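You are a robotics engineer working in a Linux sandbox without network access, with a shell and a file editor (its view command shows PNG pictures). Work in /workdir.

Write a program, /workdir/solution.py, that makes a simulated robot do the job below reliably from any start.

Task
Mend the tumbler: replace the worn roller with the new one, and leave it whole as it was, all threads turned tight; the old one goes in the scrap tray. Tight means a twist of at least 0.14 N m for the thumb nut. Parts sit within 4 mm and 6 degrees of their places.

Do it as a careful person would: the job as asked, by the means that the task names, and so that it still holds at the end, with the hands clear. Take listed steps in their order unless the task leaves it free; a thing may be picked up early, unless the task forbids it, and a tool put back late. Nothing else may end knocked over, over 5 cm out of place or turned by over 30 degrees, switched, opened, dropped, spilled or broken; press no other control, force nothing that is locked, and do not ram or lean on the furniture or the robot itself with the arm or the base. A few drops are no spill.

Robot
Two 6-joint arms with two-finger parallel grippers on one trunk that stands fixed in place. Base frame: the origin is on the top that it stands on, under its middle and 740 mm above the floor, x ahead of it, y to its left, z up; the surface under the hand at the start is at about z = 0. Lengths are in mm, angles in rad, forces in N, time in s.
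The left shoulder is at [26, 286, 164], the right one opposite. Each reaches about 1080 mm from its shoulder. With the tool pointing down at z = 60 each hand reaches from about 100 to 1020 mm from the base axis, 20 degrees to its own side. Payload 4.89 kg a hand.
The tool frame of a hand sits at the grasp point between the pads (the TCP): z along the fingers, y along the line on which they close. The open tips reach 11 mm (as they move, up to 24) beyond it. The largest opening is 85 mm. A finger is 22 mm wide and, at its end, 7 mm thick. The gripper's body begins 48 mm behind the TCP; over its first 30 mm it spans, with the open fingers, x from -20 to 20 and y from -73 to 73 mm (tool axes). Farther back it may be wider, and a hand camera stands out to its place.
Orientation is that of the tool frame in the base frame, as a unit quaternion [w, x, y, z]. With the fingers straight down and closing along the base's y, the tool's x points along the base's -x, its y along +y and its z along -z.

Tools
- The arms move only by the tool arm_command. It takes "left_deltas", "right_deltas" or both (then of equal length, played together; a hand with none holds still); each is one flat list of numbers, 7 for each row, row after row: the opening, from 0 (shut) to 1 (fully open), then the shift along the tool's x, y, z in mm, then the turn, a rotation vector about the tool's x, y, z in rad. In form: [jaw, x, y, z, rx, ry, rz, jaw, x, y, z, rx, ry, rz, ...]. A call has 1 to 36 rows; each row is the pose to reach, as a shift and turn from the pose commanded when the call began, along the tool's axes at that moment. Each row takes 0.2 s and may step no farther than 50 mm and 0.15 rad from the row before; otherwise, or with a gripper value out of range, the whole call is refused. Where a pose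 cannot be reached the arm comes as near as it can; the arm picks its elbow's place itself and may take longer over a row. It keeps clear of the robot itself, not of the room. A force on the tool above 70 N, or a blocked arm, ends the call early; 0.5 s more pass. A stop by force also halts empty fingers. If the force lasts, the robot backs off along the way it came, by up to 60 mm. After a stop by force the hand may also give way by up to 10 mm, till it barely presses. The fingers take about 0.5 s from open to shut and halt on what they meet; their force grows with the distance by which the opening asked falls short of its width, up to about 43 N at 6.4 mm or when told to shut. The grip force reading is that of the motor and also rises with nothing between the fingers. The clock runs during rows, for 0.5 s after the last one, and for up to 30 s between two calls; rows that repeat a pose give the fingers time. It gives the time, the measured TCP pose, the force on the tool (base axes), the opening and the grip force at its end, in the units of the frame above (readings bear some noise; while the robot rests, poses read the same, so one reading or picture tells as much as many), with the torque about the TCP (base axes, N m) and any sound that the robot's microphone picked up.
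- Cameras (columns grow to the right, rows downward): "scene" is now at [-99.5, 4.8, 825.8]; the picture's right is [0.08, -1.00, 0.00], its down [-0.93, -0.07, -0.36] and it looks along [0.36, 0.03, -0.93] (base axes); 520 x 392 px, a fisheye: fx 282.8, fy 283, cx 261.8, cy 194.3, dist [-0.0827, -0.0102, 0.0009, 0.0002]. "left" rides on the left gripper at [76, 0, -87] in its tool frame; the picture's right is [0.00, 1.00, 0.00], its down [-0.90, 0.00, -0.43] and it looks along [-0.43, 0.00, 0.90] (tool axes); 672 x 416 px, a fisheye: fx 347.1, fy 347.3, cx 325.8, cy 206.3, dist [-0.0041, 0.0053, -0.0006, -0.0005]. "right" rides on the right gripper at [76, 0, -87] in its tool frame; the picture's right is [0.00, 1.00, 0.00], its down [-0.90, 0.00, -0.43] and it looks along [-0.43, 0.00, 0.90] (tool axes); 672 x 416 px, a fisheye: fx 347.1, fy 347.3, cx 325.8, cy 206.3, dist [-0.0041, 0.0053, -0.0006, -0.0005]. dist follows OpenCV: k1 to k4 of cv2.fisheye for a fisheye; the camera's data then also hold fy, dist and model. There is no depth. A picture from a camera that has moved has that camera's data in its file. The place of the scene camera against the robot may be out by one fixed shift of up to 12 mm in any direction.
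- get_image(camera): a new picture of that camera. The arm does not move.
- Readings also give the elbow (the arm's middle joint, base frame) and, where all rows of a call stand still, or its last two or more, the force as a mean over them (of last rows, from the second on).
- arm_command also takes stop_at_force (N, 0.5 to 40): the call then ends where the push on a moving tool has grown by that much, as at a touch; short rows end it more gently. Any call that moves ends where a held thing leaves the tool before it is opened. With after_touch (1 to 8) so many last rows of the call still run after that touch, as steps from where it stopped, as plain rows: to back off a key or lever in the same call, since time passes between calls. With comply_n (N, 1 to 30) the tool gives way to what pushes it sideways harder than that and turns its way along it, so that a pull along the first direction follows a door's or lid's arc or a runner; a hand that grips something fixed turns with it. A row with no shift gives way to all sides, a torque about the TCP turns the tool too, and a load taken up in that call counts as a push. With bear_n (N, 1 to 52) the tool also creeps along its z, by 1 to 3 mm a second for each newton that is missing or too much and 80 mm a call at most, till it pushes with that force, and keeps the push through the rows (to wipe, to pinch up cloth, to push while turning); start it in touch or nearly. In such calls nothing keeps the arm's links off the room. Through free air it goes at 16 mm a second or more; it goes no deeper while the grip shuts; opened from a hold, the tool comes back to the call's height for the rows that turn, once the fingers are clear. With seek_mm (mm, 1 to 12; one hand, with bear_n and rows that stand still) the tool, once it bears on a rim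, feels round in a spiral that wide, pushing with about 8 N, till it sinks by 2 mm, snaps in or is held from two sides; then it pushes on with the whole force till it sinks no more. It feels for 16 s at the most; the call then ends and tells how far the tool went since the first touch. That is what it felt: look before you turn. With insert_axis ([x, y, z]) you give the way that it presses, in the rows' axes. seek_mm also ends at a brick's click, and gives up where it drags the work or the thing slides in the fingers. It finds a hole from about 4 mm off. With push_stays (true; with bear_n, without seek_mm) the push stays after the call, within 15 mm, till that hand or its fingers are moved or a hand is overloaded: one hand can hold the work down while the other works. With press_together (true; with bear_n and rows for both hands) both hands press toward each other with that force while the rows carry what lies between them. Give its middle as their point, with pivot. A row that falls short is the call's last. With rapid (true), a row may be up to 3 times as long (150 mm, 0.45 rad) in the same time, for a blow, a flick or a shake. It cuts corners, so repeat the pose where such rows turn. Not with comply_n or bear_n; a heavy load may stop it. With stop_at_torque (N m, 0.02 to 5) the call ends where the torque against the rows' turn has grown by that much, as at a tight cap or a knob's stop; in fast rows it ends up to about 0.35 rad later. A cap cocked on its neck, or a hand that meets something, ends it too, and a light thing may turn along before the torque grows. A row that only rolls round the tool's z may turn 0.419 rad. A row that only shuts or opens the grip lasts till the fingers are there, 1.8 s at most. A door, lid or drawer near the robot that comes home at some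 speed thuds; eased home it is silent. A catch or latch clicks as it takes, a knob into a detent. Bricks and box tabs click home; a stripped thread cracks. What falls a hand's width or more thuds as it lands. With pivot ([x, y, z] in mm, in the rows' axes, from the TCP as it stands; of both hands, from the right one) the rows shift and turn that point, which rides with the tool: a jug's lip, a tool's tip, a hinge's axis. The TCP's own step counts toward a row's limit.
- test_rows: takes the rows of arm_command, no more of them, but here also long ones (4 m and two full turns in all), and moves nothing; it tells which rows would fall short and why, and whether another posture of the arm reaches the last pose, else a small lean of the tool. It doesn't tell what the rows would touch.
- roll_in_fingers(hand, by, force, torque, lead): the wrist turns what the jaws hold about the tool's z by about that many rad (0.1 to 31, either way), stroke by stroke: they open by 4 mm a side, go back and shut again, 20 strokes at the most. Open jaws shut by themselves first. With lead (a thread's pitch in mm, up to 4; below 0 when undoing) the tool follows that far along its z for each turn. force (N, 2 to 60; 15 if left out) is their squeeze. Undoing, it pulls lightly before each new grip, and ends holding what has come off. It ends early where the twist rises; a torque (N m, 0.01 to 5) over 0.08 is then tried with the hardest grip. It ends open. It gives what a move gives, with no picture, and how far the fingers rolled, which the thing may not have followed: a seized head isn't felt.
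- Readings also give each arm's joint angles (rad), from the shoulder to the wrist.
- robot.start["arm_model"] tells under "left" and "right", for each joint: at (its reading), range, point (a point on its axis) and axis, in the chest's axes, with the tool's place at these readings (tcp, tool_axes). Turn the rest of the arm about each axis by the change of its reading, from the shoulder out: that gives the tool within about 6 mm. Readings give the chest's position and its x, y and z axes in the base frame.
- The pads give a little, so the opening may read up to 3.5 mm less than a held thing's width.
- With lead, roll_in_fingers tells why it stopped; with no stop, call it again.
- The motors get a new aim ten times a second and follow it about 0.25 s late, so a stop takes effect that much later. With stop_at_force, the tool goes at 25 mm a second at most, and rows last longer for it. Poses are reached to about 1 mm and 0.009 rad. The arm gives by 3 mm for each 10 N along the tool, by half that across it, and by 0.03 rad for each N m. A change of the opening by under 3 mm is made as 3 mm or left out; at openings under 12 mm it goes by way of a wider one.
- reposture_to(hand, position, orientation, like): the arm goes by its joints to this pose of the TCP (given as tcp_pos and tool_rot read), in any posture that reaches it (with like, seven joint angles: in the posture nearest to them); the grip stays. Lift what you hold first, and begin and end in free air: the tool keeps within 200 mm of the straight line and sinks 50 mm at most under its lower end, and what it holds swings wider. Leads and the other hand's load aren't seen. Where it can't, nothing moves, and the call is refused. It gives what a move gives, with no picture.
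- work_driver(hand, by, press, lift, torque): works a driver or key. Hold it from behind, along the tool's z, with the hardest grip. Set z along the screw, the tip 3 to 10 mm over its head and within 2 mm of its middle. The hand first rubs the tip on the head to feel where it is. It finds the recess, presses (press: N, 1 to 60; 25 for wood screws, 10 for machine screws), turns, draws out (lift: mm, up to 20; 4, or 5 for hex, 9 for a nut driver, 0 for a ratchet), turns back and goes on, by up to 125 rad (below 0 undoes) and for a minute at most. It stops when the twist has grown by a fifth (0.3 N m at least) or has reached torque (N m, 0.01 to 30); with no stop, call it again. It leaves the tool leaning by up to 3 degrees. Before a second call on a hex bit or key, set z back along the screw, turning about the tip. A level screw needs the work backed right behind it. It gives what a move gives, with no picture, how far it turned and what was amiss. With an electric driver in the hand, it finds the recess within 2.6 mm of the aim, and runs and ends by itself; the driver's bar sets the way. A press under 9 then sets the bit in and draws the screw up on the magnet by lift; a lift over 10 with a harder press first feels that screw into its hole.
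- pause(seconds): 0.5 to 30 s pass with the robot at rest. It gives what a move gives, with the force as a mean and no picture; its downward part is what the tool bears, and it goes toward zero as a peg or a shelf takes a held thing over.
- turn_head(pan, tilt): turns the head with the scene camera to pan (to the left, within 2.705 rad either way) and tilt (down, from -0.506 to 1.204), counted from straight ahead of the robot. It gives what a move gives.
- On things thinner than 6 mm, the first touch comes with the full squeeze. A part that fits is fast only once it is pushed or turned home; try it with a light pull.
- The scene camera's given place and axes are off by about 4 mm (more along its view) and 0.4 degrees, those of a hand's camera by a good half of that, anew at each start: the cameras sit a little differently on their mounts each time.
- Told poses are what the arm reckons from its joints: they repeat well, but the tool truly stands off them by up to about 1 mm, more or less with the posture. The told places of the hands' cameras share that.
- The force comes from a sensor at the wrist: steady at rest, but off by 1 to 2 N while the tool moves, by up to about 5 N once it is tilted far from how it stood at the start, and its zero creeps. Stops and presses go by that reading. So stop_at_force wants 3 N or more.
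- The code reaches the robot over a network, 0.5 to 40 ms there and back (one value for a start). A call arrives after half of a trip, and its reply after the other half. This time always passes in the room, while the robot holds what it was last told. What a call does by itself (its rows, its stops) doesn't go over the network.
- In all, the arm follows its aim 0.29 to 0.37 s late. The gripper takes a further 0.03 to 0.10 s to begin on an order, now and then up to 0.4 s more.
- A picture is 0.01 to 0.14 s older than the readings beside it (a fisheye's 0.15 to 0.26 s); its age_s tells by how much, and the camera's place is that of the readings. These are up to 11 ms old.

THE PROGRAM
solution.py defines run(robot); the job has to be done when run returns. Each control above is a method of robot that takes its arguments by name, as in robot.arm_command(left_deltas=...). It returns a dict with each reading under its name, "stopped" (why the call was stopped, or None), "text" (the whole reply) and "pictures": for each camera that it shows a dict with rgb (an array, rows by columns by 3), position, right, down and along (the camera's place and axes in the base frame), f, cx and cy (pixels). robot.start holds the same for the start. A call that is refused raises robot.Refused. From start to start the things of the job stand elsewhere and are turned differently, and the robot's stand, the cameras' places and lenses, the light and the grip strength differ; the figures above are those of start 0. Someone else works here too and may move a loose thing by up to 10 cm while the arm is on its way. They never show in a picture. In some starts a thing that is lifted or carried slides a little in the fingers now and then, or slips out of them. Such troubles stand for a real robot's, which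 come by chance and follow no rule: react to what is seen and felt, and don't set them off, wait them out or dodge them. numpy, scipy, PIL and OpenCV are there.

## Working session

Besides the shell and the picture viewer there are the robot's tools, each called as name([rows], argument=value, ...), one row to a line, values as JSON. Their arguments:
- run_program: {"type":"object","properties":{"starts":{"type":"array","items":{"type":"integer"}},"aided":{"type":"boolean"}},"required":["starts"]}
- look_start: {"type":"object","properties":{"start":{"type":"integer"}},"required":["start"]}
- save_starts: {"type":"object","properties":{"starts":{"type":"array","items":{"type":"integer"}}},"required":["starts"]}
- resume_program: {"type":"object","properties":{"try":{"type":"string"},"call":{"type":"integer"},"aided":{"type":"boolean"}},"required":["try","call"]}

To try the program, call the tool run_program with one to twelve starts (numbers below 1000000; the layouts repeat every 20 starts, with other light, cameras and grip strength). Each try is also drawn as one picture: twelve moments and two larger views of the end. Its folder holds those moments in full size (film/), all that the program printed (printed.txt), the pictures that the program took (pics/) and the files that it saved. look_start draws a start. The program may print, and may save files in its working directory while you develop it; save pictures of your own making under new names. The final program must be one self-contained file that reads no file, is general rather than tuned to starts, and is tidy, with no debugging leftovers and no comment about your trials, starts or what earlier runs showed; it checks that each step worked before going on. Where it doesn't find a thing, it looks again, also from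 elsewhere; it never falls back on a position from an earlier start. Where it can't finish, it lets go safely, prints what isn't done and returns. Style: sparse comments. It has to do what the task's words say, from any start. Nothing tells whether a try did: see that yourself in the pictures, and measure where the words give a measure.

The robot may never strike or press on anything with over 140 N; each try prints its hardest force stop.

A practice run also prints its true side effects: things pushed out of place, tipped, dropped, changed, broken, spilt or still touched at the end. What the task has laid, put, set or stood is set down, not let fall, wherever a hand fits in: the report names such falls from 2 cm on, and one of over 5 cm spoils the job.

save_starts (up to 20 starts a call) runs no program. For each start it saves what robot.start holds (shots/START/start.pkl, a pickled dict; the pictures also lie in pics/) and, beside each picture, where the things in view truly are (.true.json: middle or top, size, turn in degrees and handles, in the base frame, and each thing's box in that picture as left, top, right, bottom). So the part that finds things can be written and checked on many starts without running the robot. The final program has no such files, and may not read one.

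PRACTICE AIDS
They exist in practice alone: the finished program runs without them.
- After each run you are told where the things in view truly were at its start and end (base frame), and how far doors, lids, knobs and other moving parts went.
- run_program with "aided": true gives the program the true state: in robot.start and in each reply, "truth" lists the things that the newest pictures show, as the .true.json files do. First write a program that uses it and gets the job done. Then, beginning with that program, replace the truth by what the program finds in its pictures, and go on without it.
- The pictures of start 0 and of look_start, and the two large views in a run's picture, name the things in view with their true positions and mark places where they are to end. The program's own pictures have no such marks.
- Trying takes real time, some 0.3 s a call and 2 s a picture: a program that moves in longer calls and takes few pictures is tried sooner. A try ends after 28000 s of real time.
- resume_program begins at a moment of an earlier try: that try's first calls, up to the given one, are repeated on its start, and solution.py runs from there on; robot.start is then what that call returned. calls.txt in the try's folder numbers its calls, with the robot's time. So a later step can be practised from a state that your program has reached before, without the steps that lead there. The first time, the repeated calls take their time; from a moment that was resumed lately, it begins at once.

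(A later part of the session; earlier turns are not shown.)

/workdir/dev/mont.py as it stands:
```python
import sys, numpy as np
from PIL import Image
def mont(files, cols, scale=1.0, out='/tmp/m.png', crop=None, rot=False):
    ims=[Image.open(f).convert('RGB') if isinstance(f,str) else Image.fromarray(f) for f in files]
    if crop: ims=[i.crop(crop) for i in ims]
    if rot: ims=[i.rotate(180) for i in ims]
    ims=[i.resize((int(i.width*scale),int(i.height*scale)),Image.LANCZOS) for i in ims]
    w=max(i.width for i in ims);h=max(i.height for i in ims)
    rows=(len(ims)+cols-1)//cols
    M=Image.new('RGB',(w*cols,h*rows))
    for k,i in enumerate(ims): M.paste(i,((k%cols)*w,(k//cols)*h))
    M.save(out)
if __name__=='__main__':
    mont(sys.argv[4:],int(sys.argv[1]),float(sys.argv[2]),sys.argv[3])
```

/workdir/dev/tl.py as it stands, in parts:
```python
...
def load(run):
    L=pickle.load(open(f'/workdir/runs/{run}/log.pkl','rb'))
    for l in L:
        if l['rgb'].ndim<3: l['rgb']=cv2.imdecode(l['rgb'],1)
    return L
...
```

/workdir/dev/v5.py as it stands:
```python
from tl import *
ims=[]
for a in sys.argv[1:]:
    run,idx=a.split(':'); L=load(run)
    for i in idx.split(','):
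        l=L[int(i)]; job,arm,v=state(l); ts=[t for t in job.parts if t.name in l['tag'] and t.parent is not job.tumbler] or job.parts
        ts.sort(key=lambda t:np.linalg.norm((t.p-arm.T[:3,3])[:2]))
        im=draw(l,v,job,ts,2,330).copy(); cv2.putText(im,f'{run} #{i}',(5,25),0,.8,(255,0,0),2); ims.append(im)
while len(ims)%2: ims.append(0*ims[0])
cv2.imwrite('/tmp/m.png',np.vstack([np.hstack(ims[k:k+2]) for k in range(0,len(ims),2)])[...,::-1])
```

run_program(starts=[0,1,7,10,12,14,17,19], aided=true)

```text
start 0: the program ran to its end; ended at 1810 s after 559 calls; force stops 0; side effects: none; picture: runs/023_start0/film.png
truly, at the start (base frame, mm): rock tumbler base middle [397.0, -76.0, 51.0], turned -136.0 degrees; black idle roller middle [416.0, -89.0, 70.0], turned -136.0 degrees; new roller middle [219.0, 15.0, 12.0], turned -86.0 degrees; bearing keeper middle [445.0, -29.0, 83.0], turned -135.0 degrees; bearing keeper middle [357.0, -116.0, 83.0], turned -136.0 degrees; tumbler barrel middle [401.0, -73.0, 101.0], turned -136.0 degrees; thumb nut middle [445.0, -29.0, 97.0], turned -136.0 degrees; thumb nut middle [357.0, -116.0, 97.0], turned -136.0 degrees; worn roller middle [382.0, -60.0, 70.0], turned -136.0 degrees; scrap tray top [401.0, 165.0, 4.0], turned -90.0 degrees; leaflet middle [620.0, -50.0, 133.0], turned -90.0 degrees; purple amethyst sprig middle [488.0, -490.0, 36.0], turned -90.0 degrees; orange carnelian sprig middle [427.0, -490.0, 36.0], turned -90.0 degrees; scrap tray middle [401.0, 165.0, 14.0], turned -90.0 degrees; red garnet sprig middle [488.0, -550.0, 36.0], turned -90.0 degrees; orange carnelian sprig middle [366.0, -490.0, 36.0], turned -90.0 degrees
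truly, at the end (base frame, mm): rock tumbler base middle [396.0, -76.0, 51.0], turned -136.0 degrees; black idle roller middle [415.0, -88.0, 70.0], turned -136.0 degrees; new roller middle [381.0, -59.0, 70.0], turned -136.0 degrees; bearing keeper middle [444.0, -28.0, 83.0], turned 44.0 degrees; bearing keeper middle [355.0, -115.0, 83.0], turned -136.0 degrees; tumbler barrel middle [400.0, -72.0, 100.0], turned -136.0 degrees; thumb nut middle [444.0, -29.0, 97.0], turned -38.0 degrees; thumb nut middle [355.0, -116.0, 97.0], turned -162.0 degrees; worn roller middle [401.0, 169.0, 16.0], turned 90.0 degrees; scrap tray top [401.0, 165.0, 4.0], turned -90.0 degrees; orange carnelian sprig middle [427.0, -490.0, 36.0], turned -90.0 degrees; orange carnelian sprig middle [366.0, -490.0, 36.0], turned -90.0 degrees; purple amethyst sprig middle [488.0, -490.0, 36.0], turned -90.0 degrees; green aventurine sprig middle [305.0, -490.0, 36.0], turned -90.0 degrees; green aventurine sprig middle [427.0, -550.0, 36.0], turned -90.0 degrees; yellow citrine sprig middle [366.0, -550.0, 36.0], turned -90.0 degrees
install new roller: the fingers met something; install keeper: injected drop; install keeper: injected drop; install thumb nut: injected drop; install thumb nut: injected drop; The tumbler is mended.

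start 1: the program ran to its end; ended at 1458 s after 446 calls; force stops 0; side effects: none; picture: runs/023_start1/film.png
truly, at the start (base frame, mm): rock tumbler base middle [338.0, -60.0, 51.0], turned -88.0 degrees; black idle roller middle [360.0, -54.0, 70.0], turned -88.0 degrees; new roller middle [162.0, 110.0, 17.0], turned 139.0 degrees; bearing keeper middle [336.0, 8.0, 83.0], turned -88.0 degrees; bearing keeper middle [340.0, -117.0, 83.0], turned -88.0 degrees; tumbler barrel middle [338.0, -55.0, 101.0], turned -88.0 degrees; thumb nut middle [336.0, 7.0, 97.0], turned -88.0 degrees; thumb nut middle [340.0, -117.0, 97.0], turned -88.0 degrees; worn roller middle [316.0, -60.0, 70.0], turned -88.0 degrees; scrap tray top [401.0, 165.0, 4.0], turned -90.0 degrees; leaflet middle [616.0, -9.0, 133.0], turned -91.0 degrees; scrap tray middle [401.0, 165.0, 14.0], turned -90.0 degrees; purple amethyst sprig middle [488.0, -490.0, 36.0], turned -90.0 degrees; steel parts tray middle [351.0, -295.0, 7.0], turned -90.0 degrees; orange carnelian sprig middle [427.0, -490.0, 36.0], turned -90.0 degrees; red garnet sprig middle [488.0, -550.0, 36.0], turned -90.0 degrees
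truly, at the end (base frame, mm): rock tumbler base middle [335.0, -60.0, 51.0], turned -88.0 degrees; black idle roller middle [357.0, -54.0, 70.0], turned -88.0 degrees; new roller middle [313.0, -60.0, 70.0], turned -88.0 degrees; bearing keeper middle [333.0, 8.0, 83.0], turned -87.0 degrees; bearing keeper middle [337.0, -117.0, 83.0], turned -88.0 degrees; tumbler barrel middle [335.0, -54.0, 100.0], turned -88.0 degrees; thumb nut middle [333.0, 7.0, 97.0], turned -171.0 degrees; thumb nut middle [337.0, -117.0, 97.0], turned -71.0 degrees; worn roller middle [402.0, 162.0, 16.0], turned -90.0 degrees; scrap tray top [401.0, 165.0, 4.0], turned -90.0 degrees; orange carnelian sprig middle [427.0, -490.0, 36.0], turned -90.0 degrees; orange carnelian sprig middle [366.0, -490.0, 36.0], turned -90.0 degrees; purple amethyst sprig middle [488.0, -490.0, 36.0], turned -90.0 degrees; green aventurine sprig middle [305.0, -490.0, 36.0], turned -90.0 degrees; green aventurine sprig middle [427.0, -550.0, 36.0], turned -90.0 degrees; yellow citrine sprig middle [366.0, -550.0, 36.0], turned -90.0 degrees
install keeper: injected drop; install keeper: injected drop; install thumb nut: injected drop; install thumb nut: the fingers met something; install thumb nut: injected drop; The tumbler is mended.

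start 7: the program ran to its end; ended at 1588 s after 487 calls; force stops 0; side effects: none; picture: runs/023_start7/film.png
truly, at the start (base frame, mm): rock tumbler base middle [238.0, -20.0, 51.0], turned -53.0 degrees; black idle roller middle [253.0, -3.0, 70.0], turned -53.0 degrees; new roller middle [267.0, 244.0, 12.0], turned 90.0 degrees; bearing keeper middle [198.0, 34.0, 83.0], turned -53.0 degrees; bearing keeper middle [272.0, -66.0, 83.0], turned -53.0 degrees; tumbler barrel middle [235.0, -16.0, 101.0], turned -53.0 degrees; thumb nut middle [198.0, 34.0, 97.0], turned -53.0 degrees; thumb nut middle [272.0, -66.0, 97.0], turned -53.0 degrees; worn roller middle [220.0, -33.0, 70.0], turned -53.0 degrees; scrap tray top [401.0, 165.0, 4.0], turned -90.0 degrees; leaflet middle [615.0, -107.0, 133.0], turned -88.0 degrees; scrap tray middle [401.0, 165.0, 14.0], turned -90.0 degrees; roller cradle middle [309.0, 197.0, 13.0], turned -88.0 degrees; steel parts tray middle [351.0, -295.0, 7.0], turned -90.0 degrees
truly, at the end (base frame, mm): rock tumbler base middle [235.0, -22.0, 51.0], turned -53.0 degrees; black idle roller middle [250.0, -5.0, 70.0], turned -53.0 degrees; new roller middle [217.0, -36.0, 70.0], turned -53.0 degrees; bearing keeper middle [195.0, 32.0, 83.0], turned -53.0 degrees; bearing keeper middle [270.0, -68.0, 83.0], turned -53.0 degrees; tumbler barrel middle [232.0, -18.0, 100.0], turned -53.0 degrees; thumb nut middle [195.0, 31.0, 97.0], turned -23.0 degrees; thumb nut middle [270.0, -68.0, 97.0], turned 15.0 degrees; worn roller middle [403.0, 171.0, 16.0], turned 90.0 degrees; scrap tray top [401.0, 165.0, 4.0], turned -90.0 degrees; orange carnelian sprig middle [427.0, -490.0, 36.0], turned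 -90.0 degrees; orange carnelian sprig middle [366.0, -490.0, 36.0], turned -90.0 degrees; purple amethyst sprig middle [488.0, -490.0, 36.0], turned -90.0 degrees; green aventurine sprig middle [305.0, -490.0, 36.0], turned -90.0 degrees; green aventurine sprig middle [427.0, -550.0, 36.0], turned -90.0 degrees; yellow citrine sprig middle [366.0, -550.0, 36.0], turned -90.0 degrees
install keeper: injected drop; install keeper: injected drop; install keeper: it does not come to rest in the tray; install thumb nut: injected drop; install thumb nut: the fingers did not close on it; The tumbler is mended.

start 10: the program ran to its end; ended at 827 s after 304 calls; force stops 0; side effects: none; picture: runs/023_start10/film.png
truly, at the start (base frame, mm): rock tumbler base middle [297.0, -63.0, 51.0], turned -124.0 degrees; black idle roller middle [318.0, -71.0, 70.0], turned -124.0 degrees; new roller middle [164.0, 118.0, 12.0], turned -88.0 degrees; bearing keeper middle [334.0, -7.0, 83.0], turned -124.0 degrees; bearing keeper middle [265.0, -110.0, 83.0], turned -124.0 degrees; tumbler barrel middle [299.0, -59.0, 101.0], turned -124.0 degrees; thumb nut middle [334.0, -7.0, 97.0], turned -124.0 degrees; thumb nut middle [265.0, -110.0, 97.0], turned -124.0 degrees; worn roller middle [279.0, -50.0, 70.0], turned -124.0 degrees; scrap tray top [351.0, 165.0, 4.0], turned -90.0 degrees; leaflet middle [536.0, 3.0, 133.0], turned -89.0 degrees; steel parts tray middle [301.0, -295.0, 7.0], turned -90.0 degrees; purple amethyst sprig middle [438.0, -490.0, 36.0], turned -90.0 degrees; scrap tray middle [351.0, 165.0, 14.0], turned -90.0 degrees; orange carnelian sprig middle [377.0, -490.0, 36.0], turned -90.0 degrees; orange carnelian sprig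 middle [316.0, -490.0, 36.0], turned -90.0 degrees
truly, at the end (base frame, mm): rock tumbler base middle [296.0, -63.0, 51.0], turned -124.0 degrees; black idle roller middle [317.0, -72.0, 70.0], turned -124.0 degrees; new roller middle [164.0, 118.0, 12.0], turned -88.0 degrees; bearing keeper middle [333.0, -8.0, 83.0], turned -124.0 degrees; bearing keeper middle [264.0, -111.0, 83.0], turned -124.0 degrees; tumbler barrel middle [351.0, -344.0, 32.0], turned -180.0 degrees; thumb nut middle [373.0, -276.0, 10.0], turned 150.0 degrees; thumb nut middle [264.0, -111.0, 103.0], turned -111.0 degrees; worn roller middle [278.0, -51.0, 70.0], turned -124.0 degrees; scrap tray top [351.0, 165.0, 4.0], turned -90.0 degrees; purple amethyst sprig middle [438.0, -490.0, 36.0], turned -90.0 degrees; orange carnelian sprig middle [377.0, -490.0, 36.0], turned -90.0 degrees; orange carnelian sprig middle [316.0, -490.0, 36.0], turned -90.0 degrees; red garnet sprig middle [438.0, -550.0, 36.0], turned -90.0 degrees; green aventurine sprig middle [377.0, -550.0, 36.0], turned -90.0 degrees; yellow citrine sprig middle [316.0, -550.0, 36.0], turned -90.0 degrees
remove keeper: the fingers did not close on it; remove keeper: the fingers did not close on it; remove keeper: the fingers did not close on it; remove keeper: the fingers did not close on it; remove keeper: the fingers did not close on it; Stopped: too many tries have failed. Not done: remove keeper, remove k

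start 12: the program ran to its end; ended at 1275 s after 468 calls; force stops 0; side effects: none; picture: runs/023_start12/film.png
truly, at the start (base frame, mm): rock tumbler base middle [140.0, -16.0, 51.0], turned -78.0 degrees; black idle roller middle [160.0, -7.0, 70.0], turned -78.0 degrees; new roller middle [220.0, 191.0, 16.0], turned -22.0 degrees; bearing keeper middle [126.0, 49.0, 83.0], turned -78.0 degrees; bearing keeper middle [152.0, -72.0, 83.0], turned -78.0 degrees; tumbler barrel middle [139.0, -11.0, 101.0], turned -78.0 degrees; thumb nut middle [152.0, -72.0, 97.0], turned -78.0 degrees; worn roller middle [118.0, -21.0, 70.0], turned -78.0 degrees; scrap tray top [368.0, -14.0, 4.0], turned 82.0 degrees; leaflet middle [542.0, -21.0, 133.0], turned -91.0 degrees; scrap tray middle [368.0, -14.0, 14.0], turned 82.0 degrees; steel parts tray middle [301.0, -295.0, 7.0], turned -90.0 degrees; purple amethyst sprig middle [438.0, -490.0, 36.0], turned -90.0 degrees; orange carnelian sprig middle [377.0, -490.0, 36.0], turned -90.0 degrees
truly, at the end (base frame, mm): rock tumbler base middle [136.0, -17.0, 51.0], turned -76.0 degrees; black idle roller middle [156.0, -6.0, 70.0], turned -76.0 degrees; new roller middle [115.0, -21.0, 70.0], turned -76.0 degrees; bearing keeper middle [121.0, 48.0, 88.0], turned 103.0 degrees; bearing keeper middle [150.0, -73.0, 83.0], turned -76.0 degrees; tumbler barrel middle [354.0, -343.0, 32.0], turned -1.0 degrees; thumb nut middle [190.0, 26.0, 11.0], turned 97.0 degrees; thumb nut middle [378.0, -241.0, 10.0], turned 179.0 degrees; worn roller middle [369.0, -11.0, 16.0], turned 82.0 degrees; scrap tray top [368.0, -14.0, 4.0], turned 82.0 degrees; purple amethyst sprig middle [438.0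, -490.0, 36.0], turned -90.0 degrees; orange carnelian sprig middle [377.0, -490.0, 36.0], turned -90.0 degrees; orange carnelian sprig middle [316.0, -490.0, 36.0], turned -90.0 degrees; red garnet sprig middle [438.0, -550.0, 36.0], turned -90.0 degrees; green aventurine sprig middle [377.0, -550.0, 36.0], turned -90.0 degrees; yellow citrine sprig middle [316.0, -550.0, 36.0], turned -90.0 degrees
install thumb nut: the fingers met something; install thumb nut: the fingers met something; install thumb nut: the fingers met something; install thumb nut: the fingers met something; install thumb nut: the fingers met something; Stopped: too many tries have failed. Not done: install thumb nut, tigh

start 14: the program ran to its end; ended at 1522 s after 486 calls; force stops 0; side effects: none; picture: runs/023_start14/film.png
truly, at the start (base frame, mm): rock tumbler base middle [399.0, -74.0, 51.0], turned -95.0 degrees; black idle roller middle [422.0, -72.0, 70.0], turned -95.0 degrees; new roller middle [156.0, 85.0, 12.0], turned 86.0 degrees; bearing keeper middle [405.0, -7.0, 83.0], turned -95.0 degrees; bearing keeper middle [394.0, -131.0, 83.0], turned -95.0 degrees; tumbler barrel middle [400.0, -69.0, 101.0], turned -95.0 degrees; thumb nut middle [405.0, -8.0, 97.0], turned -95.0 degrees; thumb nut middle [394.0, -131.0, 97.0], turned -95.0 degrees; worn roller middle [378.0, -72.0, 70.0], turned -95.0 degrees; scrap tray top [375.0, 184.0, 4.0], turned 94.0 degrees; leaflet middle [601.0, -51.0, 133.0], turned -91.0 degrees; steel parts tray middle [351.0, -295.0, 7.0], turned -90.0 degrees; purple amethyst sprig middle [488.0, -490.0, 36.0], turned -90.0 degrees; scrap tray middle [375.0, 184.0, 14.0], turned 94.0 degrees; orange carnelian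 sprig middle [427.0, -490.0, 36.0], turned -90.0 degrees; orange carnelian sprig middle [366.0, -490.0, 36.0], turned -90.0 degrees
truly, at the end (base frame, mm): rock tumbler base middle [402.0, -76.0, 51.0], turned -98.0 degrees; black idle roller middle [424.0, -75.0, 70.0], turned -98.0 degrees; new roller middle [380.0, -73.0, 70.0], turned -98.0 degrees; bearing keeper middle [338.0, -278.0, 12.0], turned 95.0 degrees; bearing keeper middle [300.0, -247.0, 12.0], turned -79.0 degrees; tumbler barrel middle [402.0, -341.0, 32.0], turned -179.0 degrees; thumb nut middle [424.0, -273.0, 10.0], turned -180.0 degrees; thumb nut middle [429.0, -237.0, 10.0], turned -90.0 degrees; worn roller middle [375.0, 188.0, 16.0], turned 93.0 degrees; scrap tray top [375.0, 184.0, 4.0], turned 93.0 degrees; orange carnelian sprig middle [427.0, -490.0, 36.0], turned -90.0 degrees; orange carnelian sprig middle [366.0, -490.0, 36.0], turned -90.0 degrees; purple amethyst sprig middle [488.0, -490.0, 36.0], turned -90.0 degrees; green aventurine sprig middle [305.0, -490.0, 36.0], turned -90.0 degrees; green aventurine sprig middle [427.0, -550.0, 36.0], turned -90.0 degrees; yellow citrine sprig middle [366.0, -550.0, 36.0], turned -90.0 degrees
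install keeper: the fingers met something; install keeper: the fingers did not close on it; install keeper: it does not come to rest in the tray; remove keeper: it does not come to rest in the tray; install keeper: it does not come to rest in the tray; Stopped: too many tries have failed. Not done: remove keeper, install

start 17: the program ran to its end; ended at 1640 s after 484 calls; force stops 0; side effects: none; picture: runs/023_start17/film.png
truly, at the start (base frame, mm): rock tumbler base middle [366.0, -13.0, 51.0], turned -52.0 degrees; black idle roller middle [381.0, 5.0, 70.0], turned -52.0 degrees; new roller middle [144.0, 219.0, 16.0], turned 27.0 degrees; bearing keeper middle [325.0, 41.0, 83.0], turned -52.0 degrees; bearing keeper middle [401.0, -58.0, 83.0], turned -52.0 degrees; tumbler barrel middle [363.0, -9.0, 101.0], turned -52.0 degrees; thumb nut middle [325.0, 41.0, 97.0], turned -52.0 degrees; thumb nut middle [401.0, -58.0, 97.0], turned -52.0 degrees; worn roller middle [349.0, -26.0, 70.0], turned -52.0 degrees; scrap tray top [401.0, 215.0, 4.0], turned -90.0 degrees; leaflet middle [581.0, 16.0, 133.0], turned -90.0 degrees; scrap tray middle [401.0, 215.0, 14.0], turned -90.0 degrees; steel parts tray middle [351.0, -245.0, 7.0], turned -90.0 degrees; purple amethyst sprig middle [488.0, -440.0, 36.0], turned -90.0 degrees; orange carnelian sprig middle [427.0, -440.0, 36.0], turned -90.0 degrees; orange carnelian sprig middle [366.0, -440.0, 36.0], turned -90.0 degrees
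truly, at the end (base frame, mm): rock tumbler base middle [363.0, -15.0, 51.0], turned -53.0 degrees; black idle roller middle [378.0, 3.0, 70.0], turned -53.0 degrees; new roller middle [345.0, -28.0, 70.0], turned -53.0 degrees; bearing keeper middle [323.0, 39.0, 83.0], turned 127.0 degrees; bearing keeper middle [398.0, -60.0, 83.0], turned -53.0 degrees; tumbler barrel middle [360.0, -11.0, 100.0], turned -53.0 degrees; thumb nut middle [323.0, 39.0, 97.0], turned -173.0 degrees; thumb nut middle [398.0, -60.0, 97.0], turned -67.0 degrees; worn roller middle [401.0, 213.0, 16.0], turned -90.0 degrees; scrap tray top [401.0, 215.0, 4.0], turned -90.0 degrees; orange carnelian sprig middle [427.0, -440.0, 36.0], turned -90.0 degrees; orange carnelian sprig middle [366.0, -440.0, 36.0], turned -90.0 degrees; purple amethyst sprig middle [488.0, -440.0, 36.0], turned -90.0 degrees; green aventurine sprig middle [427.0, -500.0, 36.0], turned -90.0 degrees; yellow citrine sprig middle [366.0, -500.0, 36.0], turned -90.0 degrees; red garnet sprig middle [488.0, -500.0, 36.0], turned -90.0 degrees
install keeper: injected drop; install keeper: the fingers did not close on it; install keeper: injected drop; install thumb nut: injected drop; install thumb nut: injected drop; The tumbler is mended.

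start 19: the program ran to its end; ended at 1596 s after 496 calls; force stops 0; side effects: none; picture: runs/023_start19/film.png
truly, at the start (base frame, mm): rock tumbler base middle [225.0, -81.0, 51.0], turned -131.0 degrees; black idle roller middle [245.0, -92.0, 70.0], turned -131.0 degrees; new roller middle [116.0, 141.0, 12.0], turned -109.0 degrees; bearing keeper middle [269.0, -30.0, 83.0], turned -131.0 degrees; bearing keeper middle [188.0, -125.0, 83.0], turned -131.0 degrees; tumbler barrel middle [229.0, -78.0, 101.0], turned -131.0 degrees; thumb nut middle [269.0, -30.0, 97.0], turned -131.0 degrees; thumb nut middle [188.0, -125.0, 97.0], turned -131.0 degrees; worn roller middle [209.0, -67.0, 70.0], turned -131.0 degrees; scrap tray top [301.0, 165.0, 4.0], turned -90.0 degrees; leaflet middle [509.0, 24.0, 133.0], turned -88.0 degrees; purple amethyst sprig middle [388.0, -490.0, 36.0], turned -90.0 degrees; orange carnelian sprig middle [327.0, -490.0, 36.0], turned -90.0 degrees; steel parts tray middle [251.0, -295.0, 7.0], turned -90.0 degrees; red garnet sprig middle [388.0, -550.0, 36.0], turned -90.0 degrees; leaflet middle [530.0, -600.0, 133.0], turned -90.0 degrees
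truly, at the end (base frame, mm): rock tumbler base middle [224.0, -82.0, 51.0], turned -131.0 degrees; black idle roller middle [243.0, -93.0, 70.0], turned -131.0 degrees; new roller middle [207.0, -68.0, 70.0], turned -131.0 degrees; bearing keeper middle [268.0, -31.0, 83.0], turned -132.0 degrees; bearing keeper middle [186.0, -126.0, 83.0], turned -131.0 degrees; tumbler barrel middle [281.0, -158.0, 28.0], turned -140.0 degrees; thumb nut middle [267.0, -32.0, 97.0], turned -130.0 degrees; thumb nut middle [186.0, -125.0, 97.0], turned -109.0 degrees; worn roller middle [301.0, 160.0, 16.0], turned -90.0 degrees; scrap tray top [301.0, 165.0, 4.0], turned -90.0 degrees; purple amethyst sprig middle [388.0, -490.0, 36.0], turned -90.0 degrees; orange carnelian sprig middle [327.0, -490.0, 36.0], turned -90.0 degrees; red garnet sprig middle [388.0, -550.0, 36.0], turned -90.0 degrees; green aventurine sprig middle [327.0, -550.0, 36.0], turned -90.0 degrees; orange carnelian sprig middle [266.0, -490.0, 36.0], turned -90.0 degrees; leaflet middle [530.0, -600.0, 133.0], turned -90.0 degrees
install barrel: the fingers met something; install barrel: the fingers met something; install barrel: the fingers met something; install barrel: the fingers met something; install barrel: the fingers met something; Stopped: too many tries have failed. Not done: install barrel, inspect
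```

```bash
cd /workdir/runs; sed -n 22,62p 023_start10/out.txt | cut -c1-200
```

```text
101 == remove thumb nut
  104 #14 sight tumbler True q [0.59] [299.2 -58.4   0. ] err [-0.5  0.4  0. ] 1 tilt 0/0
  104 #14 sight thumb nut True q [0.76] [62.  -0.  97.4] err [ 0.3 -0.3  0.3] 0 tilt 0/0
  #14 around thumb nut right [] yaw -0.06 [ 0.   2.1  0.   0.  20.9  0. ] err [ 0.3 -0.3  0.3] 0 tilt 0/0
   173 r [ 264.3 -110.   119.1] f [0.3 0.5 0.4] gap 32.5 |  ['fingers rolled: -12.758', 'strokes: 6']
   236 r [ 264.3 -110.5  120.9] f [-0.3  0.4 -0.3] gap 32.5 |  ['fingers rolled: -12.566', 'strokes: 5']
   294 r [ 263.5 -110.6  127.9] f [-0.2 -0.1 -0.6] gap 21.1 | it has come off its thread and is still held ['fingers rolled: -12.566', 'strokes: 5']
  took [ 0.  -0.  19.5] gap 21.1
INJECTED drop thumb nut [ 248.5 -134.8  142.7    3.    -0.     0. ]
remove thumb nut: injected drop
302 == locate thumb nut
  302 #15 sight thumb nut False q [0.11, 0.11, '..', 9, 0.12] [ 261.3 -174.8  123.5] err [ -2.7 -64.8  20.5] 0 tilt 1/0
  310 #16 sight thumb nut True q [0.21, 0.21, '..', 16, 0.77] [ 269.6 -101.1   90.4] err [  5.6   8.9 -12.6] 0 tilt 90/0
310 == remove thumb nut
  315 #17 sight tumbler True q [0.6] [299.4 -59.   -0.4] err [ 0.6 -0.2 -0.4] 0 tilt 0/0
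  315 #17 sight thumb nut True q [0.77] [-61.9   0.   97.4] err [ 0.8 -0.4  0. ] 0 tilt 0/0
  #17 around thumb nut right [] yaw -0.06 [ 0.   2.1  0.   0.  20.9  0. ] err [ 0.8 -0.4  0. ] 0 tilt 0/0
   396 r [333.1  -7.8 120.1] f [0.1 0.5 0.1] gap 32.5 |  ['fingers rolled: -16.074', 'strokes: 7']
   473 r [333.3  -7.2 122.4] f [ 0.2  0.4 -0.4] gap 32.5 |  ['fingers rolled: -15.708', 'strokes: 6']
   504 r [333.5  -7.3 128. ] f [ 0.8  0.4 -0.7] gap 21.1 | it has come off its thread and is still held ['fingers rolled: -6.283', 'strokes: 3']
  took [ 0.1  0.  19.4] gap 21.1
  517 #18 sight parts tray True q [0.57] [ 301.  -295.3   -0.6] err [ 0.  -0.3 -0.6] 1 tilt 0/0
   528 r [ 371.6 -275.7   30.2] f [0.7 0.7 0.8] gap 21.1 | row 11 (right): the force on the tool change 
  release at [ 371.6 -275.9   10.8]
  531 #19 sight thumb nut True q [0.82, 0.79] [ 373.1 -275.6   10. ] err [ 0.1  0.4 -0. ] 0 tilt 0/0
531 == remove keeper
  534 #20 sight tumbler True q [0.56] [298.3 -58.6  -0.2] err [-0.5  0.3 -0.2] 0 tilt 0/0
  534 #20 sight keeper True q [0.58] [62.  -0.2 83. ] err [-0.1 -0.2 -0.2] 0 tilt 0/0
  #20 around keeper right [] yaw -0.59 [ 0.   0.   0.   0.  16.3  0. ] err [-0.1 -0.2 -0.2] 0 tilt 0/0
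remove keeper: the fingers did not close on it
543 == remove keeper
  550 #21 sight tumbler True q [0.56] [298.6 -58.6  -0.1] err [-0.2  0.2 -0.1] 1 tilt 0/0
  550 #21 sight keeper True q [0.56] [62.1 -0.1 82.5] err [ 0.2 -0.3 -0.6] 0 tilt 0/0
  #21 around keeper right [] yaw -0.59 [ 0.   0.   0.   0.  16.3  0. ] err [ 0.2 -0.3 -0.6] 0 tilt 0/0
remove keeper: the fingers did not close on it
557 == remove keeper
  564 #22 sight tumbler True q [0.58] [298.6 -58.9   0. ] err [-0.2 -0.1  0. ] 0 tilt 0/0
  564 #22 sight keeper True q [0.57] [62.  -0.  82.4] err [ 0.3 -0.6 -0.6] 0 tilt 0/0
  #22 around keeper right [] yaw -0.59 [ 0.   0.   0.   0.  16.3  0. ] err [ 0.3 -0.6 -0.6] 0 tilt 0/0
remove keeper: the fingers did not close on it
571 == remove keeper
```

```bash
cd /workdir/runs; grep -A130 "INJECTED drop" 023_start12/out.txt | cut -c1-170 | grep -v "sight tumbler\|sight parts tray" | head -130
```

```text
INJECTED drop new roller [215.2 192.3 117.3  -0.4   0.    0. ]
install new roller: injected drop
680 == locate new roller
  680 #31 sight new roller True q [0.55, 0.44, '..', 12, 0.73] [216.2 192.2  17.2] err [ 0.8 -0.8  0.1] -1 tilt 1/78
680 == install new roller
  689 #32 sight new roller True q [0.67] [216.1 192.3  16.5] err [ 0.7 -0.7 -0.7] -1 tilt 1/78
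  #33 around new roller left [0.63] yaw -0.42 [ 0.  0.  0.  0. 20.  0.] err [ 0.5 -0.7 -0.1] -1 tilt 2/78
  took [ 0.9  0.  14.6] gap 20.2
  hold new roller [0.59] [ 0.4 -0.  15.5] pitch -2.1 err [ 0.1 -1.2 -0.5] -0 tilt 0/78
   715 l [116.3 -17.1  85.3] f [-0.8 -0.4  0.1] gap 20.2 | row 20 (left): the force on the tool changed 
  bear  [-0.1 -0.4 -0.9  0.2 -0.1  0.1]
  release at [  0.3 -22.2  69. ]
  722 #35 sight new roller True q [0.62] [  0.4 -21.9  70.4] err [-0.4 -1.   0.3] -1 tilt 1/68
722 == install keeper
  728 #36 sight keeper True q [0.91, 0.91] [ 276.2 -289.2   12. ] err [ 0.2 -0.2 -0. ] -0 tilt 0/0
  #37 around keeper right [0.84, 0.83] yaw -0.02 [ 0.   0.  -0.   0.  16.3  0. ] err [ 0.1  0.  -0. ] 0 tilt 0/0
  took [ 0.4  0.  24. ] gap 15.8
INJECTED drop keeper [ 279.1 -287.2  120.1   -0.    -0.     0. ]
install keeper: injected drop
744 == locate keeper
  744 #38 sight keeper True q [0.85, 0.77, '..', 40, 0.85] [ 279.2 -289.    12. ] err [ 0.2 -1.  -0. ] 0 tilt 0/0
744 == install keeper
  761 #39 sight keeper True q [0.92, 0.92] [ 278.8 -288.4   12. ] err [-0.2 -0.4 -0. ] 0 tilt 0/0
  #40 around keeper right [0.85, 0.84] yaw 0.00 [ 0.   0.  -0.   0.  16.3  0. ] err [-0.3 -0.3 -0. ] 0 tilt 0/0
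  took [-0.1  0.  23.6] gap 15.8
INJECTED drop keeper [237.4 -82.9 148.6   0.1  -0.    0. ]
install keeper: injected drop
778 == locate keeper
  778 #41 sight keeper True q [0.56, 0.46, '..', 40, 0.56] [258.5   0.2   8. ] err [ 1.5 -0.8 -0. ] 0 tilt 180/180
  796 #42 sight keeper True q [0.48, 0.46, '..', 40, 0.6] [260.    3.7   8. ] err [ 3.   2.7 -0. ] 0 tilt 90/180
796 == install keeper
  811 #43 sight keeper True q [0.29, 0.22, '..', 41, 0.71] [256.    1.3   8. ] err [-1.   0.3 -0. ] 0 tilt 0/180
  824 #44 sight keeper True q [0.74, 0.66, '..', 35, 0.74] [259.   -0.6   8. ] err [ 2.  -1.6 -0. ] 0 tilt 0/180
  #45 around keeper right [0.61, 0.43] yaw 2.55 [ 0.   0.   0.   0.  16.3  0. ] err [ 2.  -1.6 -0. ] 0 tilt 0/180
  took [ 0.1  0.  23.4] gap 15.8
  hold keeper [0.62] [-1.2 -0.1 27.5] pitch -1.1 err [-0.5 -0.1 -3.5] 0 tilt 1/180
   854 r [124.1  48.2 132.9] f [-1.1  0.  -0.4] gap 15.8 | row 5 (right): the force on the tool changed 
  bear  [-0.1 -0.2 18.5 -0.2  0.1  0.1]
   876 r [119.7  47.1 111.8] f [12.4  5.7  6.8] gap 15.8 |  ['the right tool went since the first touch: [-4.4, -1.0, -0.1]']
  bear seek [-4.5 -1.2  1.6  1.3  0.2 -0.7]
  hold keeper [0.62] [-1.5 -0.2 27.4] pitch -1.9 err [-0.2 -0.2 -4.3] 0 tilt 1/180
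   889 r [118.4  47.7 111.6] f [-0.2  0.1  0.6] gap 15.8 | row 23 (right): the force on the tool change 
  bear  [ 0.1  0.1  1.3  0.4 -0.4  0.6]
  release at [-61.8  -0.2  84.3]
  894 #48 sight keeper True q [0.66] [-61.8  -0.1  84.1] err [ 0.1 -0.  -4.1] 0 tilt 0/180
894 == install keeper
  898 #49 sight keeper True q [0.89, 0.88] [ 272.8 -238.1   12. ] err [-0.2 -0.1 -0. ] -0 tilt 0/0
  #50 around keeper right [0.72, 0.71] yaw -0.02 [ 0.   0.  -0.   0.  16.3  0. ] err [-0.4  0.1 -0. ] 0 tilt 0/0
  took [-0.6 -0.  24.9] gap 15.8
  hold keeper [0.66] [-0.5  0.2 24.3] pitch 0.3 err [-0.1 -0.5  0.5] -1 tilt 0/1
   920 r [149.8 -71.3 128.9] f [-0.2 -0.4  0.8] gap 15.8 | row 5 (right): the force on the tool changed 
  bear  [-0.1  0.9 22.   0.3 -0.2 -0.1]
   925 r [149.1 -73.3 109.4] f [ 0.1  0.4 -0.9] gap 15.8 | row 3 (right): it sank and bears again, or i ['the right tool went since the first touch: [-0.7, -1.9, -19.2]']
  bear seek [-0.7 -1.1  2.6  0.2  0.8 -1. ]
  hold keeper [0.67] [-0.5  0.1 24.2] pitch 0.7 err [-0.3  0.   0.7] -1 tilt 0/0
   937 r [150.  -71.9 111. ] f [-0.1  0.2  0.3] gap 15.8 | row 21 (right): the force on the tool change 
  bear  [ 0.2  0.   4.  -0.4  0.1 -0.1]
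   946 r [149.7 -73.2 107.5] f [-0.4  2.2 -0.9] gap 15.8 | row 3 (right): it sank and bears again, or i ['the right tool went since the first touch: [-0.2, -1.1, -3.2]']
  bear seek [-0.1 -1.2  0.7  1.   0.2 -0.2]
  release at [63.  -0.3 83.7]
  951 #53 sight keeper True q [0.72] [62.4  0.  83.3] err [-0.2  0.4 -0.1] -0 tilt 0/0
951 == install thumb nut
  955 #54 sight thumb nut True q [0.84, 0.82] [ 376.7 -279.4   10. ] err [-0.3  0.6 -0. ] 0 tilt 0/0
   967 r [ 377.3 -278.8   31.3] f [0.2 0.  0.2] gap 31.7 | row 6 (right): the force on the tool changed 
  #55 around thumb nut right [0.72, 0.68] yaw 1.55 [ 0.   0.   0.   0.  20.9  0. ] err [-0.6  0.4  0. ] 0 tilt 0/0
  took [ 0.3  0.  22.4] gap 21.2
INJECTED drop thumb nut [184.4 123.5 145.    0.4   0.    0. ]
   975 r [131.8 110.6 145. ] f [ 0.1  0.4 -0.6] gap 33.1 |  ['heard: thud']
install thumb nut: injected drop
975 == locate thumb nut
  985 #56 sight thumb nut True q [0.76, 0.76, '..', 16, 0.76] [191.9  94.    6. ] err [-0.1 -2.  -0. ] 0 tilt 0/0
985 == install thumb nut
  997 #57 sight thumb nut True q [0.77, 0.66] [192.5  96.6   6. ] err [ 0.5  0.6 -0. ] 0 tilt 0/0
  #58 around thumb nut right [0.65, 0.63] yaw 0.94 [ 4.   0.5 -0.   0.  20.9  0. ] err [-0.1 -0.1 -0. ] 0 tilt 0/0
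  took [ 3.8  0.  20.1] gap 21.2
INJECTED drop thumb nut [184.4 123.5 142.7   0.8   0.   -0. ]
   1014 r [133.  111.1 142.7] f [ 0.2  0.1 -0.1] gap 33.1 |  ['heard: thud']
install thumb nut: injected drop
1014 == locate thumb nut
  1023 #59 sight thumb nut False q [0.72, 0.73, '..', 13, 0.73] [129.7 109.3 122.6] err [-60.3  83.3 111.6] 0 tilt 0/90
  1029 #60 sight thumb nut False q [0.1, 0.1, '..', 12, 0.16] [129.7 109.3 122.6] err [-60.3  83.3 111.6] 0 tilt 0/90
  1029 #61 sight thumb nut False q [0.1, 0.07, '..', 14, 0.17] [129.7 109.3 122.6] err [-60.3  83.3 111.6] 0 tilt 0/90
  1037 #62 sight thumb nut True q [0.65, 0.63, '..', 18, 0.77] [189.6  24.   10.5] err [-0.4 -2.  -0.5] 0 tilt 90/90
1037 == install thumb nut
  1048 #63 sight thumb nut True q [0.77, 0.76] [190.5  25.5  10.5] err [ 0.5 -0.5 -0.5] 0 tilt 90/90
   1053 r [190.2  25.7  73. ] f [ 0.4 -0.3  1.6] gap 33.1 | row 17 (right): the force on the tool change 
install thumb nut: the fingers met something
1053 == install thumb nut
  1061 #64 sight thumb nut True q [0.79, 0.75] [190.4  24.4  10.5] 
   1068 r [190.8  24.2  73.7] f [ 0.3 -0.3  0.8] gap 23.0 | row 16 (right): the force on the tool change 
install thumb nut: the fingers met something
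1068 == install thumb nut
  1075 #65 sight thumb nut True q [0.8, 0.79] [190.3  24.7  10.5] err [ 0.3 -1.3 -0.5] 0 tilt 90/90
   1082 r [190.1  25.1  73.1] f [ 0.2 -0.2  1.5] gap 32.4 | row 16 (right): the force on the tool change 
install thumb nut: the fingers met something
1082 == install thumb nut
  1089 #66 sight thumb nut True q [0.78, 0.74] [190.1  24.6  10.5] err [ 0.1 -1.4 -0.5] 0 tilt 90/90
   1096 r [190.   24.9  73.7] f [-0.3  1.   1. ] gap 23.8 | row 16 (right): the force on the tool change 
install thumb nut: the fingers met something
1096 == install thumb nut
  1103 #67 sight thumb nut True q [0.76, 0.76] [190.3  25.5  10.5] err [ 0.3 -0.5 -0.5] 0 tilt 90/90
   1110 r [190.3  26.   73.1] f [ 0.1 -0.5  0.5] gap 32.4 | row 17 (right): the force on the tool change 
install thumb nut: the fingers met something
1110 == install thumb nut
  1117 #68 sight thumb nut True q [0.77, 0.73] [190.4  25.   10.5] err [ 0.4 -1.  -0.5] 0 tilt 90/90
   1124 r [190.3  25.5  73.8] f [0.1 0.  0.6] gap 23.8 | row 16 (right): the force on the tool change 
install thumb nut: the fingers met something
1124 == install thumb nut
  1131 #69 sight thumb nut True q [0.83, 0.82] [190.3  25.   10.5] 
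   1138 r [190.8  24.7  72.9] f [0.3 0.  1.1] gap 32.4 | row 17 (right): the force on the tool change 
install thumb nut: the fingers met something
1138 == install thumb nut
  1146 #70 sight thumb nut True q [0.76, 0.76] [190.2  25.1  10.5] err [ 0.2 -0.9 -0.5] 0 tilt 90/90
   1152 r [189.9  25.3  73.7] f [0.2 0.8 1. ] gap 23.8 | row 16 (right): the force on the tool change 
install thumb nut: the fingers met something
1152 == install thumb nut
  1160 #71 sight thumb nut True q [0.85, 0.85] [190.9  24.3  10.5] err [ 0.9 -1.7 -0.5] 0 tilt 90/90
   1166 r [191.4  24.3  72.8] f [ 0.7 -0.1  1.2] gap 32.4 | row 17 (right): the force on the tool change 
install thumb nut: the fingers met something
1166 == install thumb nut
  1174 #72 sight thumb nut True q [0.77, 0.74] [190.3  24.9  10.5] err [ 0.3 -1.1 -0.5] 0 tilt 90/90
   1180 r [190.2  24.9  73.7] f [-0.3  0.6  0.5] gap 23.8 | row 16 (right): the force on the tool change 
install thumb nut: the fingers met something
1180 == install thumb nut
  1188 #73 sight thumb nut True q [0.87, 0.87] [190.7  24.3  10.5] 
   1194 r [190.4  24.3  73.3] f [ 0.8 -0.4  1.3] gap 31.7 | row 16 (right): the force on the tool change 
install thumb nut: the fingers met something
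1194 == install thumb nut
  1202 #74 sight thumb nut True q [0.69, 0.68] [190.3  25.   10.5] 
   1209 r [190.8  24.9  73.6] f [0.  0.5 0.4] gap 23.8 | row 16 (right): the force on the tool change 
```

```bash
cd /workdir/runs; grep -A400 "== install keeper" 023_start14/out.txt | cut -c1-150 | grep -v "sight tumbler\|sight parts tray\|== install" | head -100; cd ../dev; n=$(python -c "
from tl import *
print(len(load('023_start19'))-1)"); python v5.py 023_start12:41,43,45 023_start19:$n
```

```text
  684 #32 sight keeper True q [0.86, 0.85] [ 314.6 -271.    12. ] err [-0.4 -0.  -0. ] 0 tilt 0/0
  #33 around keeper right [0.73, 0.7] yaw 0.00 [ 0.   0.  -0.   0.  16.3  0. ] err [-0.2 -0.1 -0. ] 0 tilt 0/0
  took [ 0.1 -0.  23.6] gap 16.1
INJECTED drop keeper [ 319.2 -172.6  148.9   -0.     0.    -0. ]
   700 r [ 321.7 -107.   149. ] f [-0.5 -1.2  0. ] gap 27.6 |  ['heard: thud']
install keeper: injected drop
700 == locate keeper
  700 #34 sight keeper True q [0.52, 0.51, '..', 21, 0.72] [ 311.2 -172.4    8. ] err [-0.8 -0.4  0. ] -0 tilt 90/90
  715 #35 sight keeper True q [0.48, 0.46, '..', 24, 0.71] [ 310.9 -172.     8. ] err [-1.1  0.   0. ] -0 tilt 90/90
  729 #36 sight keeper True q [0.64, 0.45, '..', 36, 0.64] [ 311. -172.    8.] err [-1.  0.  0.] -0 tilt 90/90
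   747 r [ 310.8 -171.9   24.5] f [0.2 0.3 3.8] gap 84.3 | row 3 (right): the force on the tool changed 
  #37 around keeper right [0.32, 0.31] yaw 0.85 [ 0.   4.7  0.   0.  72.3  0. ] err [-1.  0.  0.] -0 tilt 90/90
  took [-0.3  0.  21.2] gap 72.1
   780 r [ 327.2 -276.5   33.7] f [-0.4 -0.6  0.4] gap 72.1 | row 11 (right): the force on the tool change 
  release at [ 327.2 -276.8   12.5]
  783 #39 sight keeper True q [0.59, 0.56] [ 326.5 -276.5   12. ] err [-0.5  0.5  0. ] -42 tilt 90/90
  787 #40 sight keeper True q [0.51, 0.5, '..', 42, 0.58] [ 326.6 -275.5   12. ] err [-0.4  1.5  0. ] -41 tilt 90/90
  #41 around keeper right [0.38, 0.37] yaw 1.58 [ 0.   1.6  0.  -0.5 72.3  1. ] err [-0.4  1.5  0. ] -41 tilt 90/90
  took [-0.6  0.  14.6] gap 72.1
   833 r [ 304.7 -249.5   23.3] f [-0.1 -0.5  1.1] gap 72.1 | row 12 (right): the force on the tool change 
  release at [ 304.8 -259.6   12.7]
  838 #43 sight keeper True q [0.62, 0.62, '..', 31, 0.62] [ 299.7 -319.8   12. ] err [-1.3  0.2 -0. ] -27 tilt 90/90
  853 #44 sight keeper True q [0.87, 0.86, '..', 24, 0.87] [ 303.6 -258.2   12. ] err [-0.4 -0.2 -0. ] 0 tilt 0/0
  864 #45 sight keeper True q [0.8, 0.79] [ 303.8 -258.4   12. ] err [-0.2 -0.4 -0. ] -0 tilt 0/0
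  #46 around keeper right [0.7, 0.67] yaw 0.02 [ 0.   0.  -0.   0.  16.3  0. ] err [-0.4 -0.4 -0. ] -0 tilt 0/0
  took [-0.  -0.  24.2] gap 16.1
INJECTED drop keeper [409.2  49.7 149.3  -0.1   0.    0. ]
   884 r [402.7  -7.8 150.1] f [-0.6 -0.1  0. ] gap 27.6 |  ['heard: thud']
install keeper: injected drop
884 == locate keeper
  884 #47 sight keeper True q [0.75, 0.69, '..', 30, 0.75] [387.9  31.3   8. ] err [-0.1  0.3  0. ] 0 tilt 180/180
  902 #48 sight keeper True q [0.52, 0.48, '..', 30, 0.52] [387.3  31.1   8. ] err [-0.7  0.1  0. ] -0 tilt 180/180
   917 r [387.5  30.9  60.8] f [-0.4  0.   1.5] gap 84.0 | row 19 (right): the force on the tool change 
install keeper: the fingers met something
  925 #49 sight keeper True q [0.56, 0.57] [387.7  30.8   8. ] err [-0.3 -0.2  0. ] 0 tilt 180/180
   931 r [387.7  30.8  73.4] f [-0.3 -0.7  1.2] gap 27.6 | row 16 (right): the force on the tool change 
install keeper: the fingers met something
  939 #50 sight keeper True q [0.5, 0.47, '..', 34, 0.5] [387.8  31.2   8. ] err [-0.2  0.2  0. ] -1 tilt 180/180
   952 r [387.6  31.5  61.3] f [-1.2 -1.2  2.4] gap 84.0 | row 19 (right): the force on the tool change 
install keeper: the fingers met something
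  960 #51 sight keeper True q [0.55, 0.55] [387.7  30.6   8. ] err [-0.3 -0.4 -0. ] 0 tilt 180/180
   967 r [388.3  31.   73.4] f [-0.1 -0.9  1.2] gap 27.6 | row 16 (right): the force on the tool change 
install keeper: the fingers met something
  975 #52 sight keeper True q [0.55, 0.49, '..', 34, 0.55] [386.6  31.2   8. ] err [-1.4  0.2  0. ] -0 tilt 180/180
   990 r [387.   31.7  61.1] f [-0.4 -0.8  1.7] gap 84.0 | row 19 (right): the force on the tool change 
install keeper: the fingers met something
  998 #53 sight keeper True q [0.55, 0.53, '..', 34, 0.63] [387.7  30.8   8. ] err [-0.3 -0.2  0. ] 0 tilt 180/180
   1012 r [387.6  30.8  73.5] f [-0.4 -0.5  1.1] gap 26.9 | row 16 (right): the force on the tool change 
install keeper: the fingers met something
  1020 #54 sight keeper True q [0.53, 0.49, '..', 34, 0.53] [386.9  31.6   8. ] err [-1.1  0.6 -0. ] -1 tilt 180/180
   1035 r [387.6  32.   61.3] f [-0.6 -0.6  1.3] gap 83.6 | row 18 (right): the force on the tool change 
install keeper: the fingers met something
  1042 #55 sight keeper True q [0.56, 0.56] [387.6  30.7   8. ] err [-0.4 -0.3  0. ] 0 tilt 180/180
   1049 r [388.4  30.8  73.6] f [-0.8 -0.7  1.4] gap 27.3 | row 16 (right): the force on the tool change 
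install keeper: the fingers met something
  1057 #56 sight keeper True q [0.54, 0.48, '..', 32, 0.54] [387.   31.5   8. ] err [-1.   0.5  0. ] -0 tilt 180/180
   1072 r [387.   31.6  60.9] f [-0.7 -0.9  1.7] gap 83.6 | row 19 (right): the force on the tool change 
install keeper: the fingers met something
  1080 #57 sight keeper True q [0.55, 0.55] [387.6  30.9   8. ] err [-0.4 -0.1  0. ] 0 tilt 180/180
   1086 r [387.7  31.3  73.5] f [-0.2 -0.7  1.7] gap 27.3 | row 16 (right): the force on the tool change 
install keeper: the fingers met something
  1094 #58 sight keeper True q [0.51, 0.47, '..', 34, 0.51] [386.9  31.2   8. ] err [-1.1  0.2  0. ] -0 tilt 180/180
   1108 r [386.9  31.9  60.9] f [-0.7 -0.6  1.1] gap 83.3 | row 19 (right): the force on the tool change 
install keeper: the fingers met something
  1116 #59 sight keeper True q [0.56, 0.54] [387.9  30.9   8. ] err [-0.1 -0.1  0. ] 0 tilt 180/180
   1123 r [388.5  30.8  73.4] f [-1.1 -1.2  1.6] gap 27.3 | row 16 (right): the force on the tool change 
install keeper: the fingers met something
  1131 #60 sight keeper True q [0.58, 0.54] [387.   31.5   8. ] err [-1.   0.5 -0. ] 0 tilt 180/180
   1139 r [387.5  31.4  39.8] f [-0.9 -0.6  0.1] gap 84.0 | row 23 (right): the force on the tool change 
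install keeper: the fingers met something
  1147 #61 sight keeper True q [0.55, 0.55] [387.7  30.8   8. ] err [-0.3 -0.2  0. ] 0 tilt 180/180
   1154 r [388.5  30.5  73.5] f [-0.8 -0.8  1.3] gap 27.6 | row 16 (right): the force on the tool change 
install keeper: the fingers met something
  1162 #62 sight keeper True q [0.52, 0.49, '..', 34, 0.52] [387.   31.3   8. ] err [-1.   0.3 -0. ] 0 tilt 180/180
   1181 r [387.7  31.6  22.6] f [-0.6 -0.1  0.5] gap 83.6 | row 4 (right): the force on the tool changed 
  #63 around keeper right [0.0, 0.0] yaw 1.50 [ 0.   4.7  0.   0.  72.3  0. ] err [-1.   0.3 -0. ] 0 tilt 180/180
install keeper: the fingers did not close on it
1183 == locate keeper
  1197 #64 sight keeper True q [0.61, 0.57, '..', 30, 0.61] [387.2  31.7   8. ] 
  1217 #65 sight keeper True q [0.5, 0.49, '..', 36, 0.5] [386.3  32.7   8. ] 
  #66 around keeper right [0.0, 0.0] yaw 1.48 [ 0.   4.7  0.   0.  72.3  0. ] 
  took [ 1.   0.  13.5] gap 72.1
   1269 r [ 303.8 -290.9   26. ] f [-0.4 -0.6  0.6] gap 72.1 | row 12 (right): the force on the tool change 
  release at [ 303.8 -291.8   12.5]
  1273 #68 sight keeper True q [0.57, 0.4, '..', 18, 0.61] [ 303.2 -287.5   12. ] err [-0.8  4.5  0. ] 1 tilt 90/180
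  1279 #69 sight keeper True q [0.55, 0.73, '..', 33, 0.73] [ 303.8 -291.5   12. ] err [-0.2  0.5 -0. ] 0 tilt 180/180
  1290 #70 sight keeper True q [0.54, 0.51, '..', 40, 0.57] [ 303.2 -292.7   12. ] err [-0.8 -0.7  0. ] 1 tilt 180/180
  #71 around keeper right [0.34, 0.29] yaw -1.55 [ 0.  -1.6  0.  -0.5 72.3  1. ] err [-0.8 -0.7  0. ] 1 tilt 180/180
  took [-0.3 -0.  13.6] gap 72.1
   1340 r [ 334.2 -271.6   23. ] f [-0.4 -0.6  0.9] gap 72.1 | row 12 (right): the force on the tool change 
  release at [ 334.2 -281.2   13.4]
  1344 #73 sight keeper True q [0.46, 0.44, '..', 33, 0.59] [ 299.7 -319.7   12. ] err [-1.3  0.3 -0. ] -27 tilt 90/90
  1359 #74 sight keeper True q [0.6, 0.6] [ 300.3 -319.4   12. ] err [-0.7  0.6 -0. ] -27 tilt 90/90
   1369 r [ 299.5 -319.8   24.6] f [ 0.2 -0.8  1.5] gap 83.3 | row 5 (right): the force on the tool changed 
  #75 around keeper right [0.53, 0.5] yaw -1.29 [ 0.   4.7 -0.  -0.  72.3  0. ] err [-0.9  0.5 -0. ] -27 tilt 90/90
  took [ 0.4  0.  15.5] gap 72.1
   1400 r [ 339.6 -276.3   43.5] f [-1.1 -0.8  0.4] gap 72.1 | row 22 (right): the force on the tool change 
install keeper: it does not come to rest in the tray
1400 == remove keeper
   1422 r [ 309.3 -279.7   43.3] f [-0.7 -0.8  0.6] gap 72.1 | row 22 (right): the force on the tool change 
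```

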